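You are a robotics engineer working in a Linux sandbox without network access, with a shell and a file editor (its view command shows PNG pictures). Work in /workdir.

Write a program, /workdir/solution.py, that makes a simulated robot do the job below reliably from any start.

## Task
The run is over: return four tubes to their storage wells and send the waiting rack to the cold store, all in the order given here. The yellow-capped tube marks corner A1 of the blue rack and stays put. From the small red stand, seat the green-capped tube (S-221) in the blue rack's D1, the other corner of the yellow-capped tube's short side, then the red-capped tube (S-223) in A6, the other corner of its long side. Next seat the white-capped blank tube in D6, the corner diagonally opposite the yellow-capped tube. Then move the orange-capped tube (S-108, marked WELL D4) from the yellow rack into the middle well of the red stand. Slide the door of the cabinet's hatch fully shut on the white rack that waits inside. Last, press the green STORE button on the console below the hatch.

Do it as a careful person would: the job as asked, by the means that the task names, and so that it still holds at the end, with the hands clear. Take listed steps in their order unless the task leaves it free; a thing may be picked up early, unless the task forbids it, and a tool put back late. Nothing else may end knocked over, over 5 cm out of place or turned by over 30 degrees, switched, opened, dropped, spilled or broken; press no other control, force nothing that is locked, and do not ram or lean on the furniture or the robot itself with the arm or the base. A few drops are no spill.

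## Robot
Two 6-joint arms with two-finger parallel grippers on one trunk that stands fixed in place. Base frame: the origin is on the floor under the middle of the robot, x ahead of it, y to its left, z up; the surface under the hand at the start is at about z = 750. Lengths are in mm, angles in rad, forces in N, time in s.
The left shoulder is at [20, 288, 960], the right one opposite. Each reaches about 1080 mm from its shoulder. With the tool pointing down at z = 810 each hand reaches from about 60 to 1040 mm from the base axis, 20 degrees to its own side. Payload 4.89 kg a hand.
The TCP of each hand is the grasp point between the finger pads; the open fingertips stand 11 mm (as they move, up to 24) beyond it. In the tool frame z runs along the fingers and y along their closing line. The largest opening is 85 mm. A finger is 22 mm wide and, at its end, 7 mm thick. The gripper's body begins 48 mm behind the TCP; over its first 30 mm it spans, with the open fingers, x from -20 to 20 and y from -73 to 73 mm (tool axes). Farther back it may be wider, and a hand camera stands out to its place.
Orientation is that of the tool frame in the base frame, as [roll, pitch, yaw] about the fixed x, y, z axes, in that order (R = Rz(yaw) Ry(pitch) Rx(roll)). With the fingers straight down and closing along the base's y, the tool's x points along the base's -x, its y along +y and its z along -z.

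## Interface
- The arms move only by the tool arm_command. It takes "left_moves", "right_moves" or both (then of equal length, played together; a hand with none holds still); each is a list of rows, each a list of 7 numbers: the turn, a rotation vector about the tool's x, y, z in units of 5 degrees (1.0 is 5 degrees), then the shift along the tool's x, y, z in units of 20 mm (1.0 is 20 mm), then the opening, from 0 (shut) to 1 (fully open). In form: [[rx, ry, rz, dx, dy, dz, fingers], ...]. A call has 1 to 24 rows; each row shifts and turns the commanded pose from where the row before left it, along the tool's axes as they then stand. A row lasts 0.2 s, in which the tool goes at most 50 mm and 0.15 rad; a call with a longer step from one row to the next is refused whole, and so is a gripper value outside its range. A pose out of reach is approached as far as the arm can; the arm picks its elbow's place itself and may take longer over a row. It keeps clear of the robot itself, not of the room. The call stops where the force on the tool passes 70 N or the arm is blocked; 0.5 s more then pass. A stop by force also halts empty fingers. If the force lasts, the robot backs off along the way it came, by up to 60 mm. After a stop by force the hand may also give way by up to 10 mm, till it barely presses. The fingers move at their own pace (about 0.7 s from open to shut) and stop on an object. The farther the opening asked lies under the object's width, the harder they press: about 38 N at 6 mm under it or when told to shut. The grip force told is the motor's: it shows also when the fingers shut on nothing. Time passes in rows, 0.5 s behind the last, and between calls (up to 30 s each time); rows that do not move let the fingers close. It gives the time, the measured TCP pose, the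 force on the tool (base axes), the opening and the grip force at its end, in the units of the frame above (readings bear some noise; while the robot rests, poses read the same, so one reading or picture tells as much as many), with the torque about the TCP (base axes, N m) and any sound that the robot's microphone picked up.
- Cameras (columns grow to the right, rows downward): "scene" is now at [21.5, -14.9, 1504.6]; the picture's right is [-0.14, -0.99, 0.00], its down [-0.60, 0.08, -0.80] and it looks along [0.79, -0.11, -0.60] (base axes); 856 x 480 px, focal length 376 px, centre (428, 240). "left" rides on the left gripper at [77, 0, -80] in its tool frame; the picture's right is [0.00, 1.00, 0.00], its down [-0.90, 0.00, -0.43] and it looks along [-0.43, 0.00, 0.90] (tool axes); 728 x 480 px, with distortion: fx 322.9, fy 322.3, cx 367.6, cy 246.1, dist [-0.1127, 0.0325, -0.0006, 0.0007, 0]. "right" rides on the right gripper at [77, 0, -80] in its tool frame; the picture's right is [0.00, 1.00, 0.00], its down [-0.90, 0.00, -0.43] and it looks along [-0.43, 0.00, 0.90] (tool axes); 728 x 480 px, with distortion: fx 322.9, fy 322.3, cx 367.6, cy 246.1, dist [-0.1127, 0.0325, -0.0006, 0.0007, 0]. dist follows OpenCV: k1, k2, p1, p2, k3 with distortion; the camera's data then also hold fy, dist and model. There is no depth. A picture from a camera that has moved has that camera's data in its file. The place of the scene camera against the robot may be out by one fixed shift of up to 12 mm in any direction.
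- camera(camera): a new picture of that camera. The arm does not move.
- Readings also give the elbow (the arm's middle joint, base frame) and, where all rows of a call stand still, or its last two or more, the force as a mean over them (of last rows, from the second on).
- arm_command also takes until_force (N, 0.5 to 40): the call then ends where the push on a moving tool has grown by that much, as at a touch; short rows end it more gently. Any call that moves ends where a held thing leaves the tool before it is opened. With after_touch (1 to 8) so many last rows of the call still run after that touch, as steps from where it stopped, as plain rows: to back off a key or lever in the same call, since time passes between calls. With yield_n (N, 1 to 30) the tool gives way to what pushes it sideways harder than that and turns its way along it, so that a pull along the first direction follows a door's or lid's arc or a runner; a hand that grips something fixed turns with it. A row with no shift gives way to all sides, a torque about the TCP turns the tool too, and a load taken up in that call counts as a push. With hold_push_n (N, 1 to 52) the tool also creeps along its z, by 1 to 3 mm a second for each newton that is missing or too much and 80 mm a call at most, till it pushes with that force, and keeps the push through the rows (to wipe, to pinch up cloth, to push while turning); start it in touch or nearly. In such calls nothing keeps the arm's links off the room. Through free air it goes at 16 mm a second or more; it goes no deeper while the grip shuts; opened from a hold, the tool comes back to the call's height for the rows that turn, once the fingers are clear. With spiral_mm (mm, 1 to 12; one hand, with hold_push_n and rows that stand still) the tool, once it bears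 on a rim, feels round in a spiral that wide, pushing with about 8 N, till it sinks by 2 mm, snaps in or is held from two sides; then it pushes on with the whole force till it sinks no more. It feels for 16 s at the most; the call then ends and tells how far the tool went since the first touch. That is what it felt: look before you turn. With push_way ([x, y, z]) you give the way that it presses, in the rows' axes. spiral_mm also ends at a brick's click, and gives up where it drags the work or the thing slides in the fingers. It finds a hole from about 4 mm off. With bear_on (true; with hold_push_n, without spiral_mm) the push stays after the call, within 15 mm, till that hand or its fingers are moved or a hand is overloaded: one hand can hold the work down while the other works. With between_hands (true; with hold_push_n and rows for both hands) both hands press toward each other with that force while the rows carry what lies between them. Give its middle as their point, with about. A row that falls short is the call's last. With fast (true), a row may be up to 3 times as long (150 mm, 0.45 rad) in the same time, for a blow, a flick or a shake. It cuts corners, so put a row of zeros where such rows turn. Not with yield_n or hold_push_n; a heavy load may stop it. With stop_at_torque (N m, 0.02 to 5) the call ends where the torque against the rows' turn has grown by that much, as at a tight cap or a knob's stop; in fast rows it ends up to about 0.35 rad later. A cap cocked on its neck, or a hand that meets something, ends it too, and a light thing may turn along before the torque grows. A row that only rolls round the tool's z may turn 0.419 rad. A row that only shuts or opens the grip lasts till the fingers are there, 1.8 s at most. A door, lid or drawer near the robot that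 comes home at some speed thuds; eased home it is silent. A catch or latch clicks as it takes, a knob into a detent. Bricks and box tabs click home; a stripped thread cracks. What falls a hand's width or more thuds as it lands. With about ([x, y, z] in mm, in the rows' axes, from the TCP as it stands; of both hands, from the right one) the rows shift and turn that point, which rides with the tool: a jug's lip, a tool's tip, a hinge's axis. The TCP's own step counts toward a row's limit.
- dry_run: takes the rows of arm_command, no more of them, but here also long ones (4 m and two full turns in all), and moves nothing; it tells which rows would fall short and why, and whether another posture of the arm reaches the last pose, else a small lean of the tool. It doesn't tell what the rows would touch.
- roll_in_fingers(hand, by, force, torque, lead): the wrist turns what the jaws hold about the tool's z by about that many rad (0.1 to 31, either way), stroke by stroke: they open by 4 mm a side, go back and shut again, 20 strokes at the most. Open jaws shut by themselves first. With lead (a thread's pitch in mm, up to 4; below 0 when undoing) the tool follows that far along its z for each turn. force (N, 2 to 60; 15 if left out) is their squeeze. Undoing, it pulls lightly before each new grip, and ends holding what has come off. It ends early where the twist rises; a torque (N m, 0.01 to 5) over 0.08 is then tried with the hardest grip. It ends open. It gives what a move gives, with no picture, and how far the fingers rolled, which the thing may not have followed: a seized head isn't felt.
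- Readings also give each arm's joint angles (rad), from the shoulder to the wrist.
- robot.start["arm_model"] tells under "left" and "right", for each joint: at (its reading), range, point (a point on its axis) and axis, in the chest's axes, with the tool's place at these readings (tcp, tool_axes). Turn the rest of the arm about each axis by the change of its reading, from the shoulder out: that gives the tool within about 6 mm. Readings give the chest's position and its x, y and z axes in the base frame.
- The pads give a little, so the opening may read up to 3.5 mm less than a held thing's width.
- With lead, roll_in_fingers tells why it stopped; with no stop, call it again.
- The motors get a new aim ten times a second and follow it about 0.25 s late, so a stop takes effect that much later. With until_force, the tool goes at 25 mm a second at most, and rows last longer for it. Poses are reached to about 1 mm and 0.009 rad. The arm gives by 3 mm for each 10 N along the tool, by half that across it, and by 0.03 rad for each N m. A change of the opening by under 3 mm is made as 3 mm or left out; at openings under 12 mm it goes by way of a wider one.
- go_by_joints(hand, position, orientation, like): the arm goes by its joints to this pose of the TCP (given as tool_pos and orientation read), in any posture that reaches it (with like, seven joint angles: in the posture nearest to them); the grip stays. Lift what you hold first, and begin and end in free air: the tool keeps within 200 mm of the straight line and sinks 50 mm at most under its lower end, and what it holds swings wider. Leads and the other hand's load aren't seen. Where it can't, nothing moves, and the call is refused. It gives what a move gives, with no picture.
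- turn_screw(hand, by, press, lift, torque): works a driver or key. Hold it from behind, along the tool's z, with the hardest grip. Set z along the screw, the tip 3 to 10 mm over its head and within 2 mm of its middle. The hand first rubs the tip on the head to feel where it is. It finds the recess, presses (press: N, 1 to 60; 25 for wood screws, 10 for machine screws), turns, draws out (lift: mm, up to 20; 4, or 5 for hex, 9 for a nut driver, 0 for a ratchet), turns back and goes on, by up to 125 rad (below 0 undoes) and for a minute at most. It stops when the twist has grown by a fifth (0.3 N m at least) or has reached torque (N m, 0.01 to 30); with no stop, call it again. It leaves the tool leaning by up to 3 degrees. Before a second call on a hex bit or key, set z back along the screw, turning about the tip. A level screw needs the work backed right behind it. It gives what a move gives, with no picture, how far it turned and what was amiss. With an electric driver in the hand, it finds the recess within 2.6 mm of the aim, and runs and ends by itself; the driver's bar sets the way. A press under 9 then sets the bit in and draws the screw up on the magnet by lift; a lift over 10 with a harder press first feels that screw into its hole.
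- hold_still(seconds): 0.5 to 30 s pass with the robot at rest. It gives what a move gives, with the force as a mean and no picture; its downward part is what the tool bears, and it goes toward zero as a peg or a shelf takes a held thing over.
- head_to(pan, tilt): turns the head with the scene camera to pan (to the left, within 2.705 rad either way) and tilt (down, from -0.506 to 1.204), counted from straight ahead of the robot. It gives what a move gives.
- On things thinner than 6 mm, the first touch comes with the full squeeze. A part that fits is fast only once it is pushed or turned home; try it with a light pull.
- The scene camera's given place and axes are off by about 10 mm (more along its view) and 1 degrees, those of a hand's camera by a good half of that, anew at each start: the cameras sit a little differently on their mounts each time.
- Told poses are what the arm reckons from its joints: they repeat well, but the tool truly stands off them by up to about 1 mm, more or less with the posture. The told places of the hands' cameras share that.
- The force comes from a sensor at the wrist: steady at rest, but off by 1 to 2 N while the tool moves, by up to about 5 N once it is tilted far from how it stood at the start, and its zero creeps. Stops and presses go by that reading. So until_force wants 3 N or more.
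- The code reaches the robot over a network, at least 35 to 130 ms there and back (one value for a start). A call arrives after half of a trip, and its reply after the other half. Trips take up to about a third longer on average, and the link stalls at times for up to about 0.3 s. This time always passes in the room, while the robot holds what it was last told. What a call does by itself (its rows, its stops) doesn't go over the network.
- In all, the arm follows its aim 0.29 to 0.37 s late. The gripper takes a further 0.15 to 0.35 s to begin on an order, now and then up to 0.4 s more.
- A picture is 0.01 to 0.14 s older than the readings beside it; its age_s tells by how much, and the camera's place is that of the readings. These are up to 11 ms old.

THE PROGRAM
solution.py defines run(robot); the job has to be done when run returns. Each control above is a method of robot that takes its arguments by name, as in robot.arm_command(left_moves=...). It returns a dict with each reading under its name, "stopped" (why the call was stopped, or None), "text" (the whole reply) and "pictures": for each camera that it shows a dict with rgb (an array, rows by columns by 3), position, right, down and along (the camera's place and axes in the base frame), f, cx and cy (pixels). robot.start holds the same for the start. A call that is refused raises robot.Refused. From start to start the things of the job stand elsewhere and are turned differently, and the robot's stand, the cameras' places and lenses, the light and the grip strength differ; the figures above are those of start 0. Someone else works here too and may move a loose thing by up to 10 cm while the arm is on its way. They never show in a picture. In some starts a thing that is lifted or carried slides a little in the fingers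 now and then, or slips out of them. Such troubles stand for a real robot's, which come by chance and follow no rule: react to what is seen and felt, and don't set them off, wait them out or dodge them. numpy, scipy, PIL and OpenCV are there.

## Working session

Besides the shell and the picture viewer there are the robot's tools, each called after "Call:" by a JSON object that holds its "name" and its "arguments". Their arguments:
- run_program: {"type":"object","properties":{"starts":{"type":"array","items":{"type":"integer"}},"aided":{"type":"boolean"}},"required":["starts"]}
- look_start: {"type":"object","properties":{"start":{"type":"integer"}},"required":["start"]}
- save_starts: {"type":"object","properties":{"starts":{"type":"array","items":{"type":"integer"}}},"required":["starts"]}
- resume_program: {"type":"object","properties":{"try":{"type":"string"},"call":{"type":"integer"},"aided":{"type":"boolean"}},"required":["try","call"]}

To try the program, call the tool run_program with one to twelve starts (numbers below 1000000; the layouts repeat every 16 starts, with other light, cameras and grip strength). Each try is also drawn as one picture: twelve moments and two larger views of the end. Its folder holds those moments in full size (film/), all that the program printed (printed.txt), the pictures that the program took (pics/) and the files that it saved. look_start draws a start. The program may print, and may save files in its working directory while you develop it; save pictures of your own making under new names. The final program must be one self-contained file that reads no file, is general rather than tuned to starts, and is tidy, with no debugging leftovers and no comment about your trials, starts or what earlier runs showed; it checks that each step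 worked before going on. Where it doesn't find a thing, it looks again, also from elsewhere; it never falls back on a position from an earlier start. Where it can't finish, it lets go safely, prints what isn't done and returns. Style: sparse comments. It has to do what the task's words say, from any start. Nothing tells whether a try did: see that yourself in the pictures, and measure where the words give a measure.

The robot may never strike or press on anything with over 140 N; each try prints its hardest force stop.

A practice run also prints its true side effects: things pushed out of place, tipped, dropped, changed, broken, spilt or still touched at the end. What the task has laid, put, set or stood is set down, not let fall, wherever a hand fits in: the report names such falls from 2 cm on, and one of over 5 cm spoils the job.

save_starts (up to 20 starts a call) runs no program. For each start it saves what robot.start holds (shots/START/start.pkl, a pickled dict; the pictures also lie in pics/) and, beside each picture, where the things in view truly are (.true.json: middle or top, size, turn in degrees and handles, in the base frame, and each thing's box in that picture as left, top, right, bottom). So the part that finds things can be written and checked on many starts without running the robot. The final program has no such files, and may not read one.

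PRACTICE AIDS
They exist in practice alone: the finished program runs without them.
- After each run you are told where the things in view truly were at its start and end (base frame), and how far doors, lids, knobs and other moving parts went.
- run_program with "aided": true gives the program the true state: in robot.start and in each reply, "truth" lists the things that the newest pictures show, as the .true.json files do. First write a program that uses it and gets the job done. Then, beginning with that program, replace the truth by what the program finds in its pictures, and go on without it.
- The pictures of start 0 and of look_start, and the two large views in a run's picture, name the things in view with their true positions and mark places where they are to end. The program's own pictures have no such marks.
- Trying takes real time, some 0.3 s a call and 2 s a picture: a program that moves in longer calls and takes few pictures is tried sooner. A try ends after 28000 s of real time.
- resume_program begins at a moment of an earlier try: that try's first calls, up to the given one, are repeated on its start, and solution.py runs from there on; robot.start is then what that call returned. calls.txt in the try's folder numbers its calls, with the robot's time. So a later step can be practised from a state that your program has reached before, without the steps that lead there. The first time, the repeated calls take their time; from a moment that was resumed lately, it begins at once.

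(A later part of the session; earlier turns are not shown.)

Call:
{"name": "run_program", "arguments": {"starts": [200012,310013,420014,530015,640007,750023,860004,970010,180001,290005,400008,510003]}}

```text
start 200012: the program ran to its end; ended at 221 s after 140 calls; force stops 0; side effects: none; picture: runs/020_start200012/film.png
truly, at the start (base frame, mm): sample tube middle [470.0, 218.0, 775.0], turned -90.0 degrees; blue rack well d-one top [565.0, -73.0, 753.0], turned 86.0 degrees; blue rack well a-six top [517.0, 20.0, 753.0], turned 86.0 degrees; blank tube middle [470.0, 190.0, 775.0], turned -90.0 degrees; blue rack well d-six top [571.0, 17.0, 753.0], turned 86.0 degrees; small tube stand centre well top [470.0, 190.0, 753.0], turned -90.0 degrees; hatch sliding door middle [1067.0, -21.0, 1283.0], slid to 142.0 (shut 0.0, open 232.0); store button middle [818.0, 335.0, 799.0], slid to -0.0 (shut 0.0, open 3.0); expired sample tube middle [511.0, -69.0, 775.0], turned 98.0 degrees; clear guard door middle [651.0, 611.0, 1416.0], turned to 0.0 degrees (shut 0.0, open 60.0)
truly, at the end (base frame, mm): sample tube middle [566.0, -73.0, 775.0], turned -89.0 degrees; blue rack well d-one top [565.0, -73.0, 753.0], turned 86.0 degrees; sample tube middle [517.0, 21.0, 775.0], turned -90.0 degrees; blue rack well a-six top [517.0, 20.0, 753.0], turned 86.0 degrees; blank tube middle [571.0, 18.0, 775.0], turned -89.0 degrees; blue rack well d-six top [571.0, 17.0, 753.0], turned 86.0 degrees; sample tube middle [471.0, 190.0, 775.0], turned -90.0 degrees; small tube stand centre well top [470.0, 190.0, 753.0], turned -90.0 degrees; hatch sliding door middle [1067.0, 121.0, 1283.0], slid to -0.0 (shut 0.0, open 232.0); store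 button middle [818.0, 335.0, 799.0], slid to -0.0 (shut 0.0, open 3.0); expired sample tube middle [511.0, -69.0, 775.0], turned 98.0 degrees; emergency stop knob middle [855.0, 408.0, 819.0], slid to 0.0 (shut 0.0, open 6.0); fetch button middle [818.0, 295.0, 799.0], slid to -0.0 (shut 0.0, open 3.0); vortexer cup middle [705.0, 325.0, 824.0], slid to -0.0 (shut 0.0, open 3.0); cell main switch middle [855.0, 238.0, 801.0], turned to 90.0 degrees (shut 0.0, open 90.0); vortexer mode dial middle [632.0, 342.0, 817.0], turned to 0.0 degrees (shut 0.0, open 90.0)
truly, parts that move: hatch sliding door slides from 0 (shut) to 232 (open) mm: 142 at the start, -0 to 142.7 on the way, -0 at the end; store button slides from 0 (shut) to 3 (open) mm: -0 at the start, -0 to 2.5 on the way, -0 at the end; clear guard door turns from 0 (shut) to 60 (open) degrees: 0 at the start, 0 to 0 on the way, 0 at the end; warmer temperature dial turns from 0 (shut) to 180 (open) degrees: 0 at the start, 0 to 0 on the way, 0 at the end; warmer start button slides from 0 (shut) to 3 (open) mm: -0 at the start, -0 to -0 on the way, -0 at the end; vortexer mode dial turns from 0 (shut) to 90 (open) degrees: 0 at the start, 0 to 0 on the way, 0 at the end; vortexer cup slides from 0 (shut) to 3 (open) mm: -0 at the start, -0 to -0 on the way, -0 at the end; scan button slides from 0 (shut) to 3 (open) mm: -0 at the start, -0 to -0 on the way, -0 at the end
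All steps are done.

start 310013: the program ran to its end; ended at 223 s after 133 calls; force stops 0; side effects: none; picture: runs/020_start310013/film.png
truly, at the start (base frame, mm): sample tube middle [470.0, 218.0, 775.0], turned -90.0 degrees; blue rack well d-one top [450.0, -23.0, 753.0], turned -27.0 degrees; sample tube middle [470.0, 162.0, 775.0], turned -90.0 degrees; blue rack well a-six top [554.0, -15.0, 753.0], turned -27.0 degrees; blank tube middle [470.0, 190.0, 775.0], turned -90.0 degrees; blue rack well d-six top [530.0, -64.0, 753.0], turned -27.0 degrees; small tube stand centre well top [470.0, 190.0, 753.0], turned -90.0 degrees; hatch sliding door middle [1067.0, -21.0, 1283.0], slid to 142.0 (shut 0.0, open 232.0); store button middle [818.0, 335.0, 799.0], slid to -0.0 (shut 0.0, open 3.0)
truly, at the end (base frame, mm): sample tube middle [449.0, -23.0, 775.0], turned -90.0 degrees; blue rack well d-one top [450.0, -23.0, 753.0], turned -27.0 degrees; sample tube middle [556.0, -16.0, 775.0], turned -90.0 degrees; blue rack well a-six top [554.0, -15.0, 753.0], turned -27.0 degrees; blank tube middle [531.0, -64.0, 775.0], turned -90.0 degrees; blue rack well d-six top [530.0, -64.0, 753.0], turned -27.0 degrees; sample tube middle [471.0, 190.0, 775.0], turned -90.0 degrees; small tube stand centre well top [470.0, 190.0, 753.0], turned -90.0 degrees; hatch sliding door middle [1067.0, 121.0, 1283.0], slid to -0.0 (shut 0.0, open 232.0); store button middle [818.0, 335.0, 799.0], slid to -0.0 (shut 0.0, open 3.0); expired sample tube middle [474.0, 25.0, 775.0], turned -15.0 degrees; emergency stop knob middle [855.0, 408.0, 819.0], slid to 0.0 (shut 0.0, open 6.0); fetch button middle [818.0, 295.0, 799.0], slid to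 -0.0 (shut 0.0, open 3.0); vortexer cup middle [705.0, 325.0, 824.0], slid to -0.0 (shut 0.0, open 3.0); cell main switch middle [855.0, 238.0, 801.0], turned to 90.0 degrees (shut 0.0, open 90.0); vortexer mode dial middle [632.0, 342.0, 817.0], turned to 0.0 degrees (shut 0.0, open 90.0)
truly, parts that move: hatch sliding door slides from 0 (shut) to 232 (open) mm: 142 at the start, -0 to 142 on the way, -0 at the end; store button slides from 0 (shut) to 3 (open) mm: -0 at the start, -0 to 2.6 on the way, -0 at the end; warmer temperature dial turns from 0 (shut) to 180 (open) degrees: 0 at the start, 0 to 0 on the way, 0 at the end; warmer start button slides from 0 (shut) to 3 (open) mm: -0 at the start, -0 to -0 on the way, -0 at the end; vortexer mode dial turns from 0 (shut) to 90 (open) degrees: 0 at the start, 0 to 0 on the way, 0 at the end; vortexer cup slides from 0 (shut) to 3 (open) mm: -0 at the start, -0 to -0 on the way, -0 at the end; scan button slides from 0 (shut) to 3 (open) mm: -0 at the start, -0 to -0 on the way, -0 at the end; transfer carriage slides from 0 (shut) to 330 (open) mm: 0 at the start, 0 to 0 on the way, 0 at the end
All steps are done.

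start 420014: the program ran to its end; ended at 212 s after 137 calls; force stops 0; side effects: none; picture: runs/020_start420014/film.png
truly, at the start (base frame, mm): sample tube middle [470.0, 218.0, 775.0], turned -90.0 degrees; blue rack well d-one top [538.0, -90.0, 753.0], turned 57.0 degrees; blue rack well a-six top [540.0, 15.0, 753.0], turned 57.0 degrees; blank tube middle [470.0, 190.0, 775.0], turned -90.0 degrees; blue rack well d-six top [586.0, -14.0, 753.0], turned 57.0 degrees; small tube stand centre well top [470.0, 190.0, 753.0], turned -90.0 degrees; hatch sliding door middle [1067.0, -21.0, 1283.0], slid to 142.0 (shut 0.0, open 232.0); store button middle [818.0, 335.0, 799.0], slid to -0.0 (shut 0.0, open 3.0); expired sample tube middle [492.0, -61.0, 775.0], turned 69.0 degrees; clear guard door middle [651.0, 611.0, 1416.0], turned to 0.0 degrees (shut 0.0, open 60.0)
truly, at the end (base frame, mm): sample tube middle [538.0, -90.0, 775.0], turned -90.0 degrees; blue rack well d-one top [538.0, -90.0, 753.0], turned 57.0 degrees; sample tube middle [541.0, 15.0, 775.0], turned -90.0 degrees; blue rack well a-six top [540.0, 15.0, 753.0], turned 57.0 degrees; blank tube middle [587.0, -14.0, 775.0], turned -90.0 degrees; blue rack well d-six top [586.0, -14.0, 753.0], turned 57.0 degrees; sample tube middle [470.0, 190.0, 775.0], turned -90.0 degrees; small tube stand centre well top [470.0, 190.0, 753.0], turned -90.0 degrees; hatch sliding door middle [1067.0, 121.0, 1283.0], slid to -0.0 (shut 0.0, open 232.0); store button middle [818.0, 335.0, 799.0], slid to -0.0 (shut 0.0, open 3.0); expired sample tube middle [492.0, -61.0, 775.0], turned 69.0 degrees; emergency stop knob middle [855.0, 408.0, 819.0], slid to 0.0 (shut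 0.0, open 6.0); fetch button middle [818.0, 295.0, 799.0], slid to -0.0 (shut 0.0, open 3.0); vortexer cup middle [705.0, 325.0, 824.0], slid to -0.0 (shut 0.0, open 3.0); cell main switch middle [855.0, 238.0, 801.0], turned to 90.0 degrees (shut 0.0, open 90.0); vortexer mode dial middle [632.0, 342.0, 817.0], turned to 0.0 degrees (shut 0.0, open 90.0)
truly, parts that move: hatch sliding door slides from 0 (shut) to 232 (open) mm: 142 at the start, -0 to 142 on the way, -0 at the end; store button slides from 0 (shut) to 3 (open) mm: -0 at the start, -0 to 2.6 on the way, -0 at the end; clear guard door turns from 0 (shut) to 60 (open) degrees: 0 at the start, 0 to 0 on the way, 0 at the end; warmer temperature dial turns from 0 (shut) to 180 (open) degrees: 0 at the start, 0 to 0 on the way, 0 at the end; warmer start button slides from 0 (shut) to 3 (open) mm: -0 at the start, -0 to -0 on the way, -0 at the end; scan button slides from 0 (shut) to 3 (open) mm: -0 at the start, -0 to -0 on the way, -0 at the end; vortexer mode dial turns from 0 (shut) to 90 (open) degrees: 0 at the start, 0 to 0 on the way, 0 at the end; vortexer cup slides from 0 (shut) to 3 (open) mm: -0 at the start, -0 to -0 on the way, -0 at the end
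All steps are done.

start 530015: the program ran to its end; ended at 210 s after 137 calls; force stops 0; side effects: none; picture: runs/020_start530015/film.png
truly, at the start (base frame, mm): sample tube middle [470.0, 218.0, 775.0], turned -90.0 degrees; blue rack well d-one top [574.0, 7.0, 753.0], turned -171.0 degrees; sample tube middle [470.0, 162.0, 775.0], turned -90.0 degrees; blue rack well a-six top [494.0, -61.0, 753.0], turned -171.0 degrees; blank tube middle [470.0, 190.0, 775.0], turned -90.0 degrees; blue rack well d-six top [485.0, -8.0, 753.0], turned -171.0 degrees; sample tube middle [583.0, 175.0, 775.0], turned -90.0 degrees; small tube stand centre well top [470.0, 190.0, 753.0], turned -90.0 degrees; hatch sliding door middle [1067.0, -21.0, 1283.0], slid to 142.0 (shut 0.0, open 232.0); store button middle [818.0, 335.0, 799.0], slid to -0.0 (shut 0.0, open 3.0); expired sample tube middle [583.0, -46.0, 775.0], turned -159.0 degrees; clear guard door middle [651.0, 611.0, 1416.0], turned to 0.0 degrees (shut 0.0, open 60.0)
truly, at the end (base frame, mm): sample tube middle [574.0, 7.0, 775.0], turned -90.0 degrees; blue rack well d-one top [574.0, 7.0, 753.0], turned -171.0 degrees; sample tube middle [493.0, -61.0, 775.0], turned -90.0 degrees; blue rack well a-six top [494.0, -61.0, 753.0], turned -171.0 degrees; blank tube middle [485.0, -8.0, 775.0], turned -90.0 degrees; blue rack well d-six top [485.0, -8.0, 753.0], turned -171.0 degrees; sample tube middle [469.0, 190.0, 775.0], turned -91.0 degrees; small tube stand centre well top [470.0, 190.0, 753.0], turned -90.0 degrees; hatch sliding door middle [1067.0, 121.0, 1283.0], slid to -0.0 (shut 0.0, open 232.0); store button middle [818.0, 335.0, 799.0], slid to -0.0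 (shut 0.0, open 3.0); expired sample tube middle [583.0, -46.0, 775.0], turned -159.0 degrees; emergency stop knob middle [855.0, 408.0, 819.0], slid to 0.0 (shut 0.0, open 6.0); fetch button middle [818.0, 295.0, 799.0], slid to -0.0 (shut 0.0, open 3.0); vortexer cup middle [705.0, 325.0, 824.0], slid to -0.0 (shut 0.0, open 3.0); cell main switch middle [855.0, 238.0, 801.0], turned to 90.0 degrees (shut 0.0, open 90.0); vortexer mode dial middle [632.0, 342.0, 817.0], turned to 0.0 degrees (shut 0.0, open 90.0)
truly, parts that move: hatch sliding door slides from 0 (shut) to 232 (open) mm: 142 at the start, -0 to 142 on the way, -0 at the end; store button slides from 0 (shut) to 3 (open) mm: -0 at the start, -0 to 2.5 on the way, -0 at the end; clear guard door turns from 0 (shut) to 60 (open) degrees: 0 at the start, 0 to 0 on the way, 0 at the end; warmer temperature dial turns from 0 (shut) to 180 (open) degrees: 0 at the start, 0 to 0 on the way, 0 at the end; vortexer mode dial turns from 0 (shut) to 90 (open) degrees: 0 at the start, 0 to 0 on the way, 0 at the end; vortexer cup slides from 0 (shut) to 3 (open) mm: -0 at the start, -0 to -0 on the way, -0 at the end; fetch button slides from 0 (shut) to 3 (open) mm: -0 at the start, -0 to -0 on the way, -0 at the end; scan button slides from 0 (shut) to 3 (open) mm: -0 at the start, -0 to -0 on the way, -0 at the end
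All steps are done.

start 640007: the program ran to its end; ended at 204 s after 138 calls; force stops 0; side effects: none; picture: runs/020_start640007/film.png
truly, at the start (base frame, mm): sample tube middle [470.0, -82.0, 775.0], turned -90.0 degrees; blue rack well d-one top [603.0, -264.0, 753.0], turned -176.0 degrees; sample tube middle [470.0, -138.0, 775.0], turned -90.0 degrees; blue rack well a-six top [517.0, -324.0, 753.0], turned -176.0 degrees; blue rack well d-six top [513.0, -271.0, 753.0], turned -176.0 degrees; sample tube middle [583.0, -125.0, 775.0], turned -90.0 degrees; small tube stand centre well top [470.0, -110.0, 753.0], turned -90.0 degrees; hatch sliding door middle [1067.0, -321.0, 1283.0], slid to 142.0 (shut 0.0, open 232.0); store button middle [818.0, 35.0, 799.0], slid to -0.0 (shut 0.0, open 3.0); expired sample tube middle [607.0, -318.0, 775.0], turned -164.0 degrees; clear guard door middle [650.0, 311.0, 1416.0], turned to 0.0 degrees (shut 0.0, open 60.0)
truly, at the end (base frame, mm): blue rack well d-one top [603.0, -264.0, 753.0], turned -176.0 degrees; sample tube middle [517.0, -324.0, 775.0], turned -90.0 degrees; blue rack well a-six top [517.0, -324.0, 753.0], turned -176.0 degrees; blue rack well d-six top [513.0, -271.0, 753.0], turned -176.0 degrees; sample tube middle [470.0, -111.0, 775.0], turned -91.0 degrees; small tube stand centre well top [470.0, -110.0, 753.0], turned -90.0 degrees; hatch sliding door middle [1067.0, -179.0, 1283.0], slid to -0.0 (shut 0.0, open 232.0); store button middle [818.0, 35.0, 799.0], slid to -0.0 (shut 0.0, open 3.0); expired sample tube middle [607.0, -318.0, 775.0], turned -164.0 degrees; emergency stop knob middle [855.0, 108.0, 819.0], slid to 0.0 (shut 0.0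, open 6.0); fetch button middle [818.0, -5.0, 799.0], slid to -0.0 (shut 0.0, open 3.0); vortexer cup middle [705.0, 25.0, 824.0], slid to -0.0 (shut 0.0, open 3.0); cell main switch middle [855.0, -62.0, 801.0], turned to 90.0 degrees (shut 0.0, open 90.0); vortexer mode dial middle [632.0, 42.0, 817.0], turned to 0.0 degrees (shut 0.0, open 90.0); tube rack middle [610.0, -170.0, 763.0], turned -90.0 degrees; scan button middle [805.0, -282.0, 797.0], slid to -0.0 (shut 0.0, open 3.0)
truly, parts that move: hatch sliding door slides from 0 (shut) to 232 (open) mm: 142 at the start, -0 to 142 on the way, -0 at the end; store button slides from 0 (shut) to 3 (open) mm: -0 at the start, -0 to 3 on the way, -0 at the end; clear guard door turns from 0 (shut) to 60 (open) degrees: 0 at the start, 0 to 0 on the way, 0 at the end; warmer temperature dial turns from 0 (shut) to 180 (open) degrees: 0 at the start, 0 to 0 on the way, 0 at the end; warmer start button slides from 0 (shut) to 3 (open) mm: -0 at the start, -0 to -0 on the way, -0 at the end; vortexer mode dial turns from 0 (shut) to 90 (open) degrees: 0 at the start, 0 to 0 on the way, 0 at the end; vortexer cup slides from 0 (shut) to 3 (open) mm: -0 at the start, -0 to -0 on the way, -0 at the end; fetch button slides from 0 (shut) to 3 (open) mm: -0 at the start, -0 to -0 on the way, -0 at the end
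All steps are done.

start 750023: the program ran to its end; ended at 209 s after 133 calls; force stops 0; side effects: none; picture: runs/020_start750023/film.png
truly, at the start (base frame, mm): blue rack well d-one top [603.0, -264.0, 753.0], turned -176.0 degrees; sample tube middle [470.0, -138.0, 775.0], turned -90.0 degrees; blue rack well a-six top [517.0, -324.0, 753.0], turned -176.0 degrees; blue rack well d-six top [513.0, -271.0, 753.0], turned -176.0 degrees; sample tube middle [583.0, -125.0, 775.0], turned -90.0 degrees; small tube stand centre well top [470.0, -110.0, 753.0], turned -90.0 degrees; hatch sliding door middle [1067.0, -321.0, 1283.0], slid to 142.0 (shut 0.0, open 232.0); store button middle [818.0, 35.0, 799.0], slid to -0.0 (shut 0.0, open 3.0); expired sample tube middle [607.0, -318.0, 775.0], turned -164.0 degrees; clear guard door middle [650.0, 311.0, 1416.0], turned to 0.0 degrees (shut 0.0, open 60.0)
truly, at the end (base frame, mm): blue rack well d-one top [603.0, -264.0, 753.0], turned -176.0 degrees; blue rack well a-six top [517.0, -324.0, 753.0], turned -176.0 degrees; blue rack well d-six top [513.0, -271.0, 753.0], turned -176.0 degrees; sample tube middle [470.0, -110.0, 775.0], turned -90.0 degrees; small tube stand centre well top [470.0, -110.0, 753.0], turned -90.0 degrees; hatch sliding door middle [1067.0, -179.0, 1283.0], slid to -0.0 (shut 0.0, open 232.0); store button middle [818.0, 35.0, 799.0], slid to -0.0 (shut 0.0, open 3.0); expired sample tube middle [607.0, -318.0, 775.0], turned -164.0 degrees; emergency stop knob middle [855.0, 108.0, 819.0], slid to 0.0 (shut 0.0, open 6.0); fetch button middle [818.0, -5.0, 799.0], slid to -0.0 (shut 0.0, open 3.0); vortexer cup middle [705.0, 25.0, 824.0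], slid to -0.0 (shut 0.0, open 3.0); cell main switch middle [855.0, -62.0, 801.0], turned to 90.0 degrees (shut 0.0, open 90.0); vortexer mode dial middle [632.0, 42.0, 817.0], turned to 0.0 degrees (shut 0.0, open 90.0); tube rack middle [610.0, -170.0, 763.0], turned -90.0 degrees; scan button middle [805.0, -282.0, 797.0], slid to -0.0 (shut 0.0, open 3.0); clear guard door middle [650.0, 311.0, 1416.0], turned to 0.0 degrees (shut 0.0, open 60.0)
truly, parts that move: hatch sliding door slides from 0 (shut) to 232 (open) mm: 142 at the start, -0 to 142 on the way, -0 at the end; store button slides from 0 (shut) to 3 (open) mm: -0 at the start, -0 to 2.6 on the way, -0 at the end; clear guard door turns from 0 (shut) to 60 (open) degrees: 0 at the start, 0 to 0 on the way, 0 at the end; warmer temperature dial turns from 0 (shut) to 180 (open) degrees: 0 at the start, 0 to 0 on the way, 0 at the end; warmer start button slides from 0 (shut) to 3 (open) mm: -0 at the start, -0 to -0 on the way, -0 at the end; vortexer mode dial turns from 0 (shut) to 90 (open) degrees: 0 at the start, 0 to 0 on the way, 0 at the end; vortexer cup slides from 0 (shut) to 3 (open) mm: -0 at the start, -0 to -0 on the way, -0 at the end; cell main switch turns from 0 (shut) to 90 (open) degrees: 90 at the start, 90 to 90 on the way, 90 at the end
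All steps are done.

start 860004: the program ran to its end; ended at 214 s after 137 calls; force stops 0; side effects: none; picture: runs/020_start860004/film.png
truly, at the start (base frame, mm): sample tube middle [470.0, 218.0, 775.0], turned -90.0 degrees; blue rack well d-one top [484.0, -33.0, 753.0], turned -17.0 degrees; sample tube middle [470.0, 162.0, 775.0], turned -90.0 degrees; blue rack well a-six top [586.0, -7.0, 753.0], turned -17.0 degrees; blank tube middle [470.0, 190.0, 775.0], turned -90.0 degrees; blue rack well d-six top [570.0, -59.0, 753.0], turned -17.0 degrees; sample tube middle [583.0, 175.0, 775.0], turned -90.0 degrees; small tube stand centre well top [470.0, 190.0, 753.0], turned -90.0 degrees; hatch sliding door middle [1067.0, -21.0, 1283.0], slid to 142.0 (shut 0.0, open 232.0); store button middle [818.0, 335.0, 799.0], slid to -0.0 (shut 0.0, open 3.0); expired sample tube middle [500.0, 19.0, 775.0], turned -5.0 degrees; clear guard door middle [651.0, 611.0, 1416.0], turned to 0.0 degrees (shut 0.0, open 60.0)
truly, at the end (base frame, mm): sample tube middle [484.0, -33.0, 775.0], turned -90.0 degrees; blue rack well d-one top [484.0, -33.0, 753.0], turned -17.0 degrees; sample tube middle [586.0, -8.0, 775.0], turned -90.0 degrees; blue rack well a-six top [586.0, -7.0, 753.0], turned -17.0 degrees; blank tube middle [571.0, -59.0, 775.0], turned -90.0 degrees; blue rack well d-six top [570.0, -59.0, 753.0], turned -17.0 degrees; sample tube middle [471.0, 189.0, 775.0], turned -89.0 degrees; small tube stand centre well top [470.0, 190.0, 753.0], turned -90.0 degrees; hatch sliding door middle [1067.0, 121.0, 1283.0], slid to -0.0 (shut 0.0, open 232.0); store button middle [818.0, 335.0, 799.0], slid to -0.0 (shut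 0.0, open 3.0); expired sample tube middle [500.0, 19.0, 775.0], turned -5.0 degrees; emergency stop knob middle [855.0, 408.0, 819.0], slid to 0.0 (shut 0.0, open 6.0); fetch button middle [818.0, 295.0, 799.0], slid to -0.0 (shut 0.0, open 3.0); vortexer cup middle [705.0, 325.0, 824.0], slid to -0.0 (shut 0.0, open 3.0); cell main switch middle [855.0, 238.0, 801.0], turned to 90.0 degrees (shut 0.0, open 90.0); vortexer mode dial middle [632.0, 342.0, 817.0], turned to 0.0 degrees (shut 0.0, open 90.0)
truly, parts that move: hatch sliding door slides from 0 (shut) to 232 (open) mm: 142 at the start, -0 to 142 on the way, -0 at the end; store button slides from 0 (shut) to 3 (open) mm: -0 at the start, -0 to 2.6 on the way, -0 at the end; clear guard door turns from 0 (shut) to 60 (open) degrees: 0 at the start, 0 to 0 on the way, 0 at the end; warmer temperature dial turns from 0 (shut) to 180 (open) degrees: 0 at the start, 0 to 0 on the way, 0 at the end; vortexer mode dial turns from 0 (shut) to 90 (open) degrees: 0 at the start, 0 to 0 on the way, 0 at the end; vortexer cup slides from 0 (shut) to 3 (open) mm: -0 at the start, -0 to -0 on the way, -0 at the end; scan button slides from 0 (shut) to 3 (open) mm: -0 at the start, -0 to -0 on the way, -0 at the end; transfer carriage slides from 0 (shut) to 330 (open) mm: 0 at the start, 0 to 0 on the way, 0 at the end
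All steps are done.

start 970010: the program ran to its end; ended at 215 s after 135 calls; force stops 0; side effects: none; picture: runs/020_start970010/film.png
truly, at the start (base frame, mm): sample tube middle [470.0, 218.0, 775.0], turned -90.0 degrees; blue rack well d-one top [556.0, 34.0, 753.0], turned -176.0 degrees; sample tube middle [470.0, 162.0, 775.0], turned -90.0 degrees; blue rack well a-six top [470.0, -26.0, 753.0], turned -176.0 degrees; blank tube middle [470.0, 190.0, 775.0], turned -90.0 degrees; blue rack well d-six top [466.0, 27.0, 753.0], turned -176.0 degrees; sample tube middle [583.0, 175.0, 775.0], turned -90.0 degrees; small tube stand centre well top [470.0, 190.0, 753.0], turned -90.0 degrees; hatch sliding door middle [1067.0, -21.0, 1283.0], slid to 142.0 (shut 0.0, open 232.0); store button middle [818.0, 335.0, 799.0], slid to -0.0 (shut 0.0, open 3.0); expired sample tube middle [560.0, -20.0, 775.0], turned -164.0 degrees; clear guard door middle [651.0, 611.0, 1416.0], turned to 0.0 degrees (shut 0.0, open 60.0)
truly, at the end (base frame, mm): sample tube middle [555.0, 34.0, 775.0], turned -90.0 degrees; blue rack well d-one top [556.0, 34.0, 753.0], turned -176.0 degrees; sample tube middle [470.0, -26.0, 775.0], turned -90.0 degrees; blue rack well a-six top [470.0, -27.0, 753.0], turned -176.0 degrees; blank tube middle [466.0, 27.0, 775.0], turned -90.0 degrees; blue rack well d-six top [466.0, 27.0, 753.0], turned -176.0 degrees; sample tube middle [470.0, 190.0, 775.0], turned -90.0 degrees; small tube stand centre well top [470.0, 190.0, 753.0], turned -90.0 degrees; hatch sliding door middle [1067.0, 121.0, 1283.0], slid to -0.0 (shut 0.0, open 232.0); store button middle [818.0, 335.0, 799.0], slid to -0.0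 (shut 0.0, open 3.0); expired sample tube middle [560.0, -20.0, 775.0], turned -164.0 degrees; emergency stop knob middle [855.0, 408.0, 819.0], slid to 0.0 (shut 0.0, open 6.0); fetch button middle [818.0, 295.0, 799.0], slid to -0.0 (shut 0.0, open 3.0); vortexer cup middle [705.0, 325.0, 824.0], slid to -0.0 (shut 0.0, open 3.0); cell main switch middle [855.0, 238.0, 801.0], turned to 90.0 degrees (shut 0.0, open 90.0); vortexer mode dial middle [632.0, 342.0, 817.0], turned to 0.0 degrees (shut 0.0, open 90.0)
truly, parts that move: hatch sliding door slides from 0 (shut) to 232 (open) mm: 142 at the start, -0 to 142 on the way, -0 at the end; store button slides from 0 (shut) to 3 (open) mm: -0 at the start, -0 to 3 on the way, -0 at the end; clear guard door turns from 0 (shut) to 60 (open) degrees: 0 at the start, 0 to 0 on the way, 0 at the end; warmer temperature dial turns from 0 (shut) to 180 (open) degrees: 0 at the start, 0 to 0 on the way, 0 at the end; vortexer mode dial turns from 0 (shut) to 90 (open) degrees: 0 at the start, 0 to 0 on the way, 0 at the end; vortexer cup slides from 0 (shut) to 3 (open) mm: -0 at the start, -0 to -0 on the way, -0 at the end; scan button slides from 0 (shut) to 3 (open) mm: -0 at the start, -0 to -0 on the way, -0 at the end; transfer carriage slides from 0 (shut) to 330 (open) mm: 0 at the start, 0 to 0 on the way, 0 at the end
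All steps are done.

start 180001: the program ran to its end; ended at 211 s after 133 calls; force stops 0; side effects: none; picture: runs/020_start180001/film.png
truly, at the start (base frame, mm): sample tube middle [470.0, 218.0, 775.0], turned -90.0 degrees; blue rack well d-one top [534.0, 9.0, 753.0], turned -100.0 degrees; sample tube middle [470.0, 162.0, 775.0], turned -90.0 degrees; blue rack well a-six top [572.0, -89.0, 753.0], turned -100.0 degrees; blank tube middle [470.0, 190.0, 775.0], turned -90.0 degrees; blue rack well d-six top [519.0, -80.0, 753.0], turned -100.0 degrees; sample tube middle [583.0, 175.0, 775.0], turned -90.0 degrees; small tube stand centre well top [470.0, 190.0, 753.0], turned -90.0 degrees; hatch sliding door middle [1067.0, -21.0, 1283.0], slid to 142.0 (shut 0.0, open 232.0); store button middle [818.0, 335.0, 799.0], slid to -0.0 (shut 0.0, open 3.0); expired sample tube middle [587.0, 0.0, 775.0], turned -88.0 degrees; clear guard door middle [651.0, 611.0, 1416.0], turned to 0.0 degrees (shut 0.0, open 60.0)
truly, at the end (base frame, mm): sample tube middle [534.0, 9.0, 775.0], turned -89.0 degrees; blue rack well d-one top [534.0, 9.0, 753.0], turned -100.0 degrees; sample tube middle [573.0, -89.0, 775.0], turned -90.0 degrees; blue rack well a-six top [572.0, -89.0, 753.0], turned -100.0 degrees; blank tube middle [519.0, -80.0, 775.0], turned -89.0 degrees; blue rack well d-six top [519.0, -80.0, 753.0], turned -100.0 degrees; sample tube middle [470.0, 189.0, 775.0], turned -90.0 degrees; small tube stand centre well top [470.0, 190.0, 753.0], turned -90.0 degrees; hatch sliding door middle [1067.0, 121.0, 1283.0], slid to -0.0 (shut 0.0, open 232.0); store button middle [818.0, 335.0, 799.0], slid to -0.0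 (shut 0.0, open 3.0); expired sample tube middle [587.0, 0.0, 775.0], turned -88.0 degrees; emergency stop knob middle [855.0, 408.0, 819.0], slid to 0.0 (shut 0.0, open 6.0); fetch button middle [818.0, 295.0, 799.0], slid to -0.0 (shut 0.0, open 3.0); vortexer cup middle [705.0, 325.0, 824.0], slid to -0.0 (shut 0.0, open 3.0); cell main switch middle [855.0, 238.0, 801.0], turned to 90.0 degrees (shut 0.0, open 90.0); vortexer mode dial middle [632.0, 342.0, 817.0], turned to 0.0 degrees (shut 0.0, open 90.0)
truly, parts that move: hatch sliding door slides from 0 (shut) to 232 (open) mm: 142 at the start, -0 to 142 on the way, -0 at the end; store button slides from 0 (shut) to 3 (open) mm: -0 at the start, -0 to 2.9 on the way, -0 at the end; clear guard door turns from 0 (shut) to 60 (open) degrees: 0 at the start, 0 to 0 on the way, 0 at the end; warmer temperature dial turns from 0 (shut) to 180 (open) degrees: 0 at the start, 0 to 0 on the way, 0 at the end; vortexer mode dial turns from 0 (shut) to 90 (open) degrees: 0 at the start, 0 to 0 on the way, 0 at the end; vortexer cup slides from 0 (shut) to 3 (open) mm: -0 at the start, -0 to -0 on the way, -0 at the end; scan button slides from 0 (shut) to 3 (open) mm: -0 at the start, -0 to -0 on the way, -0 at the end; transfer carriage slides from 0 (shut) to 330 (open) mm: 0 at the start, 0 to 0 on the way, 0 at the end
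All steps are done.

start 290005: the program ran to its end; ended at 211 s after 133 calls; force stops 0; side effects: none; picture: runs/020_start290005/film.png
truly, at the start (base frame, mm): sample tube middle [470.0, 218.0, 775.0], turned -90.0 degrees; blue rack well d-one top [483.0, 39.0, 753.0], turned -107.0 degrees; sample tube middle [470.0, 162.0, 775.0], turned -90.0 degrees; blue rack well a-six top [507.0, -63.0, 753.0], turned -107.0 degrees; blank tube middle [470.0, 190.0, 775.0], turned -90.0 degrees; blue rack well d-six top [456.0, -47.0, 753.0], turned -107.0 degrees; small tube stand centre well top [470.0, 190.0, 753.0], turned -90.0 degrees; hatch sliding door middle [1067.0, -21.0, 1283.0], slid to 142.0 (shut 0.0, open 232.0); store button middle [818.0, 335.0, 799.0], slid to -0.0 (shut 0.0, open 3.0)
truly, at the end (base frame, mm): sample tube middle [482.0, 39.0, 775.0], turned -89.0 degrees; blue rack well d-one top [483.0, 39.0, 753.0], turned -107.0 degrees; sample tube middle [508.0, -63.0, 775.0], turned -90.0 degrees; blue rack well a-six top [507.0, -63.0, 753.0], turned -107.0 degrees; blank tube middle [456.0, -47.0, 775.0], turned -89.0 degrees; blue rack well d-six top [456.0, -47.0, 753.0], turned -107.0 degrees; sample tube middle [471.0, 189.0, 775.0], turned -91.0 degrees; small tube stand centre well top [470.0, 190.0, 753.0], turned -90.0 degrees; hatch sliding door middle [1067.0, 121.0, 1283.0], slid to -0.0 (shut 0.0, open 232.0); store button middle [818.0, 335.0, 799.0], slid to -0.0 (shut 0.0, open 3.0); expired sample tube middle [534.0, 23.0, 775.0], turned -95.0 degrees; emergency stop knob middle [855.0, 408.0, 819.0], slid to 0.0 (shut 0.0, open 6.0); fetch button middle [818.0, 295.0, 799.0], slid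 to -0.0 (shut 0.0, open 3.0); vortexer cup middle [705.0, 325.0, 824.0], slid to -0.0 (shut 0.0, open 3.0); cell main switch middle [855.0, 238.0, 801.0], turned to 90.0 degrees (shut 0.0, open 90.0); vortexer mode dial middle [632.0, 342.0, 817.0], turned to 0.0 degrees (shut 0.0, open 90.0)
truly, parts that move: hatch sliding door slides from 0 (shut) to 232 (open) mm: 142 at the start, -0 to 142.7 on the way, -0 at the end; store button slides from 0 (shut) to 3 (open) mm: -0 at the start, -0 to 3 on the way, -0 at the end; warmer temperature dial turns from 0 (shut) to 180 (open) degrees: 0 at the start, 0 to 0 on the way, 0 at the end; vortexer mode dial turns from 0 (shut) to 90 (open) degrees: 0 at the start, 0 to 0 on the way, 0 at the end; warmer start button slides from 0 (shut) to 3 (open) mm: -0 at the start, -0 to -0 on the way, -0 at the end; vortexer cup slides from 0 (shut) to 3 (open) mm: -0 at the start, -0 to -0 on the way, -0 at the end; scan button slides from 0 (shut) to 3 (open) mm: -0 at the start, -0 to -0 on the way, -0 at the end; transfer carriage slides from 0 (shut) to 330 (open) mm: 0 at the start, 0 to 0 on the way, 0 at the end
All steps are done.

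start 400008: the program ran to its end; ended at 220 s after 137 calls; force stops 0; side effects: none; picture: runs/020_start400008/film.png
truly, at the start (base frame, mm): sample tube middle [470.0, 218.0, 775.0], turned -90.0 degrees; blue rack well d-one top [492.0, -19.0, 753.0], turned -12.0 degrees; sample tube middle [470.0, 162.0, 775.0], turned -90.0 degrees; blue rack well a-six top [592.0, 15.0, 753.0], turned -12.0 degrees; blank tube middle [470.0, 190.0, 775.0], turned -90.0 degrees; blue rack well d-six top [580.0, -38.0, 753.0], turned -12.0 degrees; sample tube middle [583.0, 175.0, 775.0], turned -90.0 degrees; small tube stand centre well top [470.0, 190.0, 753.0], turned -90.0 degrees; hatch sliding door middle [1067.0, -21.0, 1283.0], slid to 142.0 (shut 0.0, open 232.0); store button middle [818.0, 335.0, 799.0], slid to -0.0 (shut 0.0, open 3.0); expired sample tube middle [504.0, 34.0, 775.0], turned 0.0 degrees; clear guard door middle [651.0, 611.0, 1416.0], turned to 0.0 degrees (shut 0.0, open 60.0)
truly, at the end (base frame, mm): sample tube middle [493.0, -19.0, 775.0], turned -90.0 degrees; blue rack well d-one top [492.0, -19.0, 753.0], turned -12.0 degrees; sample tube middle [592.0, 15.0, 775.0], turned -90.0 degrees; blue rack well a-six top [592.0, 15.0, 753.0], turned -12.0 degrees; blank tube middle [581.0, -38.0, 775.0], turned -90.0 degrees; blue rack well d-six top [580.0, -38.0, 753.0], turned -12.0 degrees; sample tube middle [471.0, 190.0, 775.0], turned -90.0 degrees; small tube stand centre well top [470.0, 190.0, 753.0], turned -90.0 degrees; hatch sliding door middle [1067.0, 121.0, 1283.0], slid to -0.0 (shut 0.0, open 232.0); store button middle [818.0, 335.0, 799.0], slid to -0.0 (shut 0.0, open 3.0); expired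 sample tube middle [504.0, 34.0, 775.0], turned 0.0 degrees; emergency stop knob middle [855.0, 408.0, 819.0], slid to 0.0 (shut 0.0, open 6.0); fetch button middle [818.0, 295.0, 799.0], slid to -0.0 (shut 0.0, open 3.0); vortexer cup middle [705.0, 325.0, 824.0], slid to -0.0 (shut 0.0, open 3.0); cell main switch middle [855.0, 238.0, 801.0], turned to 90.0 degrees (shut 0.0, open 90.0); vortexer mode dial middle [632.0, 342.0, 817.0], turned to 0.0 degrees (shut 0.0, open 90.0)
truly, parts that move: hatch sliding door slides from 0 (shut) to 232 (open) mm: 142 at the start, -0 to 142.2 on the way, -0 at the end; store button slides from 0 (shut) to 3 (open) mm: -0 at the start, -0 to 2.6 on the way, -0 at the end; clear guard door turns from 0 (shut) to 60 (open) degrees: 0 at the start, 0 to 0 on the way, 0 at the end; warmer temperature dial turns from 0 (shut) to 180 (open) degrees: 0 at the start, 0 to 0 on the way, 0 at the end; vortexer mode dial turns from 0 (shut) to 90 (open) degrees: 0 at the start, 0 to 0 on the way, 0 at the end; vortexer cup slides from 0 (shut) to 3 (open) mm: -0 at the start, -0 to -0 on the way, -0 at the end; scan button slides from 0 (shut) to 3 (open) mm: -0 at the start, -0 to -0 on the way, -0 at the end; transfer carriage slides from 0 (shut) to 330 (open) mm: 0 at the start, 0 to 0 on the way, 0 at the end
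All steps are done.

start 510003: the program ran to its end; ended at 214 s after 137 calls; force stops 0; side effects: none; picture: runs/020_start510003/film.png
truly, at the start (base frame, mm): sample tube middle [470.0, 218.0, 775.0], turned -90.0 degrees; blue rack well d-one top [588.0, -8.0, 753.0], turned 166.0 degrees; sample tube middle [470.0, 162.0, 775.0], turned -90.0 degrees; blue rack well a-six top [488.0, -38.0, 753.0], turned 166.0 degrees; blank tube middle [470.0, 190.0, 775.0], turned -90.0 degrees; blue rack well d-six top [501.0, 14.0, 753.0], turned 166.0 degrees; small tube stand centre well top [470.0, 190.0, 753.0], turned -90.0 degrees; hatch sliding door middle [1067.0, -21.0, 1283.0], slid to 142.0 (shut 0.0, open 232.0); store button middle [818.0, 335.0, 799.0], slid to -0.0 (shut 0.0, open 3.0); expired sample tube middle [575.0, -60.0, 775.0], turned 178.0 degrees; clear guard door middle [651.0, 611.0, 1416.0], turned to 0.0 degrees (shut 0.0, open 60.0)
truly, at the end (base frame, mm): sample tube middle [589.0, -8.0, 775.0], turned -91.0 degrees; blue rack well d-one top [588.0, -8.0, 753.0], turned 166.0 degrees; blue rack well a-six top [488.0, -38.0, 753.0], turned 166.0 degrees; blank tube middle [501.0, 15.0, 775.0], turned -90.0 degrees; blue rack well d-six top [501.0, 14.0, 753.0], turned 166.0 degrees; sample tube middle [471.0, 190.0, 775.0], turned -90.0 degrees; small tube stand centre well top [470.0, 190.0, 753.0], turned -90.0 degrees; hatch sliding door middle [1067.0, 121.0, 1283.0], slid to -0.0 (shut 0.0, open 232.0); store button middle [818.0, 335.0, 799.0], slid to -0.0 (shut 0.0, open 3.0); expired sample tube middle [575.0, -60.0, 775.0], turned 178.0 degrees; emergency stop knob middle [855.0, 408.0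, 819.0], slid to 0.0 (shut 0.0, open 6.0); fetch button middle [818.0, 295.0, 799.0], slid to -0.0 (shut 0.0, open 3.0); vortexer cup middle [705.0, 325.0, 824.0], slid to -0.0 (shut 0.0, open 3.0); cell main switch middle [855.0, 238.0, 801.0], turned to 90.0 degrees (shut 0.0, open 90.0); vortexer mode dial middle [632.0, 342.0, 817.0], turned to 0.0 degrees (shut 0.0, open 90.0); tube rack middle [610.0, 130.0, 763.0], turned -90.0 degrees
truly, parts that move: hatch sliding door slides from 0 (shut) to 232 (open) mm: 142 at the start, -0 to 142 on the way, -0 at the end; store button slides from 0 (shut) to 3 (open) mm: -0 at the start, -0 to 2.5 on the way, -0 at the end; clear guard door turns from 0 (shut) to 60 (open) degrees: 0 at the start, 0 to 0 on the way, 0 at the end; warmer temperature dial turns from 0 (shut) to 180 (open) degrees: 0 at the start, 0 to 0 on the way, 0 at the end; warmer start button slides from 0 (shut) to 3 (open) mm: -0 at the start, -0 to -0 on the way, -0 at the end; vortexer mode dial turns from 0 (shut) to 90 (open) degrees: 0 at the start, 0 to 0 on the way, 0 at the end; vortexer cup slides from 0 (shut) to 3 (open) mm: -0 at the start, -0 to -0 on the way, -0 at the end; scan button slides from 0 (shut) to 3 (open) mm: -0 at the start, -0 to -0 on the way, -0 at the end
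All steps are done.
```

```bash
cd /workdir; cmp solution.py keep/v3_final.py && echo same; ls runs/020_start750023 runs/020_start750023/film; ls runs/020_start750023/pics | grep png | tr '\n' ' '
```

```text
same
runs/020_start750023:
calls.txt
film
film.png
pics
printed.txt
solution.py

runs/020_start750023/film:
00_0s.png
01_7s.png
02_24s.png
03_41s.png
04_60s.png
05_78s.png
06_97s.png
07_116s.png
08_137s.png
09_153s.png
10_184s.png
11_209s.png
000_left.png 000_right.png 000_scene.png 005_scene.png 007_scene.png 009_right.png 012_right.png 014_right.png 017_right.png 019_right.png 022_right.png 026_right.png 029_right.png 031_right.png 034_right.png 036_right.png 043_right.png 047_right.png 056_right.png 058_right.png 061_right.png 068_right.png 072_right.png 080_right.png 083_right.png 085_right.png 092_right.png 096_right.png 104_right.png 107_right.png 109_right.png 116_right.png 119_right.png 128_right.png 132_right.png 134_right.png 136_right.png 139_right.png 149_right.png 153_right.png 155_right.png 
```

```bash
cd /workdir && python - <<'E'
import glob,cv2,numpy as np
tiles=[]
for d in sorted(glob.glob('runs/020_start*')):
    P=sorted(p for p in glob.glob(d+'/pics/*.png') if 'scene' not in p and '/000_' not in p)
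    # hand pictures counted from the end: 2 button, 5 door, stand check, then the orange tube's five, blue check
    a,b=(cv2.imread(P[k])[70:370,190:550] for k in (-14,-8))
    t=np.hstack([cv2.resize(a,(228,190),interpolation=cv2.INTER_AREA),cv2.resize(b[:,70:290],(139,190),interpolation=cv2.INTER_AREA)])
    cv2.putText(t,d.split('start')[1],(3,14),0,0.5,(0,0,255),1); tiles.append(t)
cv2.imwrite('v/end.png',np.vstack([np.hstack(tiles[i:i+3]) for i in range(0,12,3)]))
E
```

```text
(no output)
```

View /workdir/v/end.png

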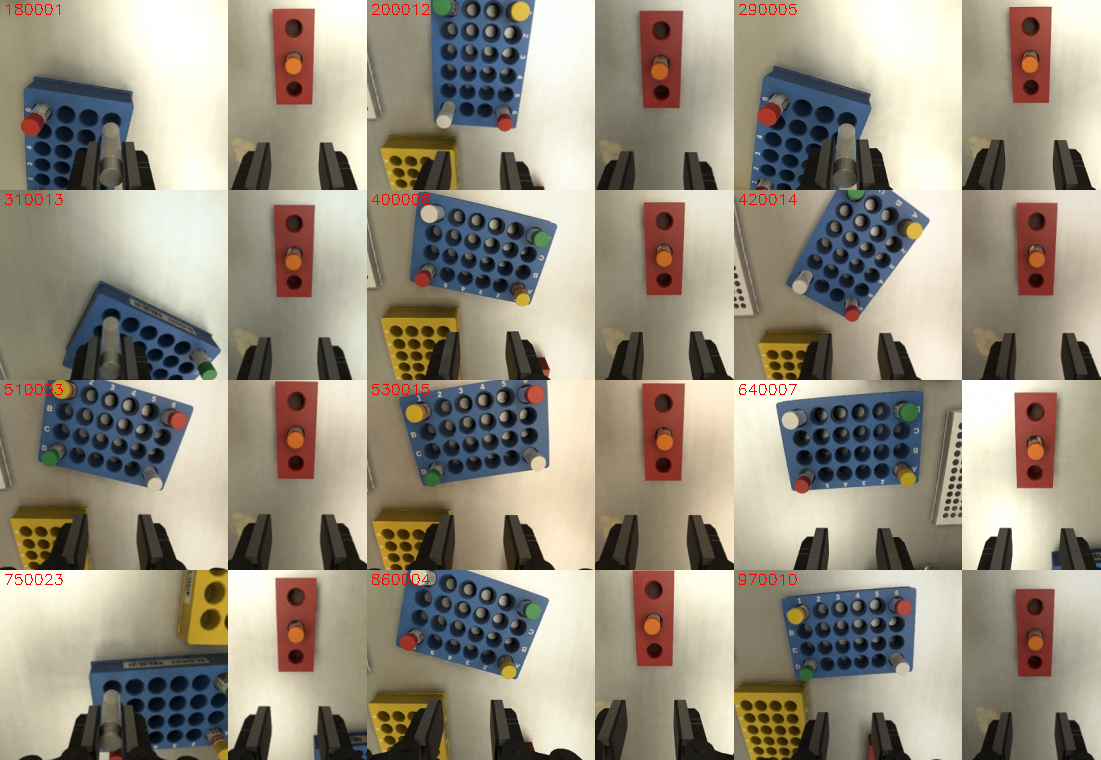

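```bash
cd /workdir && python - <<'E'
import glob,cv2,numpy as np
tiles=[]
for s in (180001,290005,310013,750023):
    P=sorted(p for p in glob.glob(f'runs/020_start{s}/pics/*.png') if 'scene' not in p and '/000_' not in p)
    t=cv2.resize(cv2.imread(P[-13])[30:330,190:550],(240,200),interpolation=cv2.INTER_AREA)
    cv2.putText(t,str(s),(3,14),0,0.5,(0,0,255),1); tiles.append(t)
cv2.imwrite('v/end2.png',np.hstack(tiles))
E
```

```text
(no output)
```

View /workdir/v/end2.png

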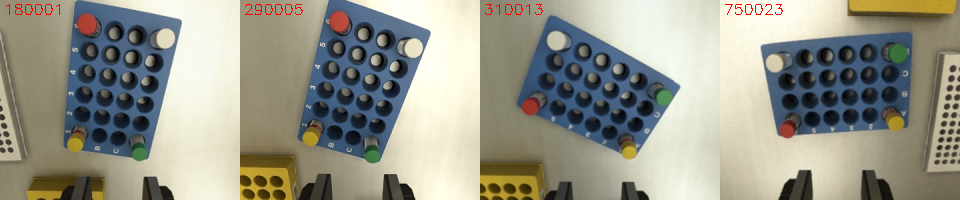

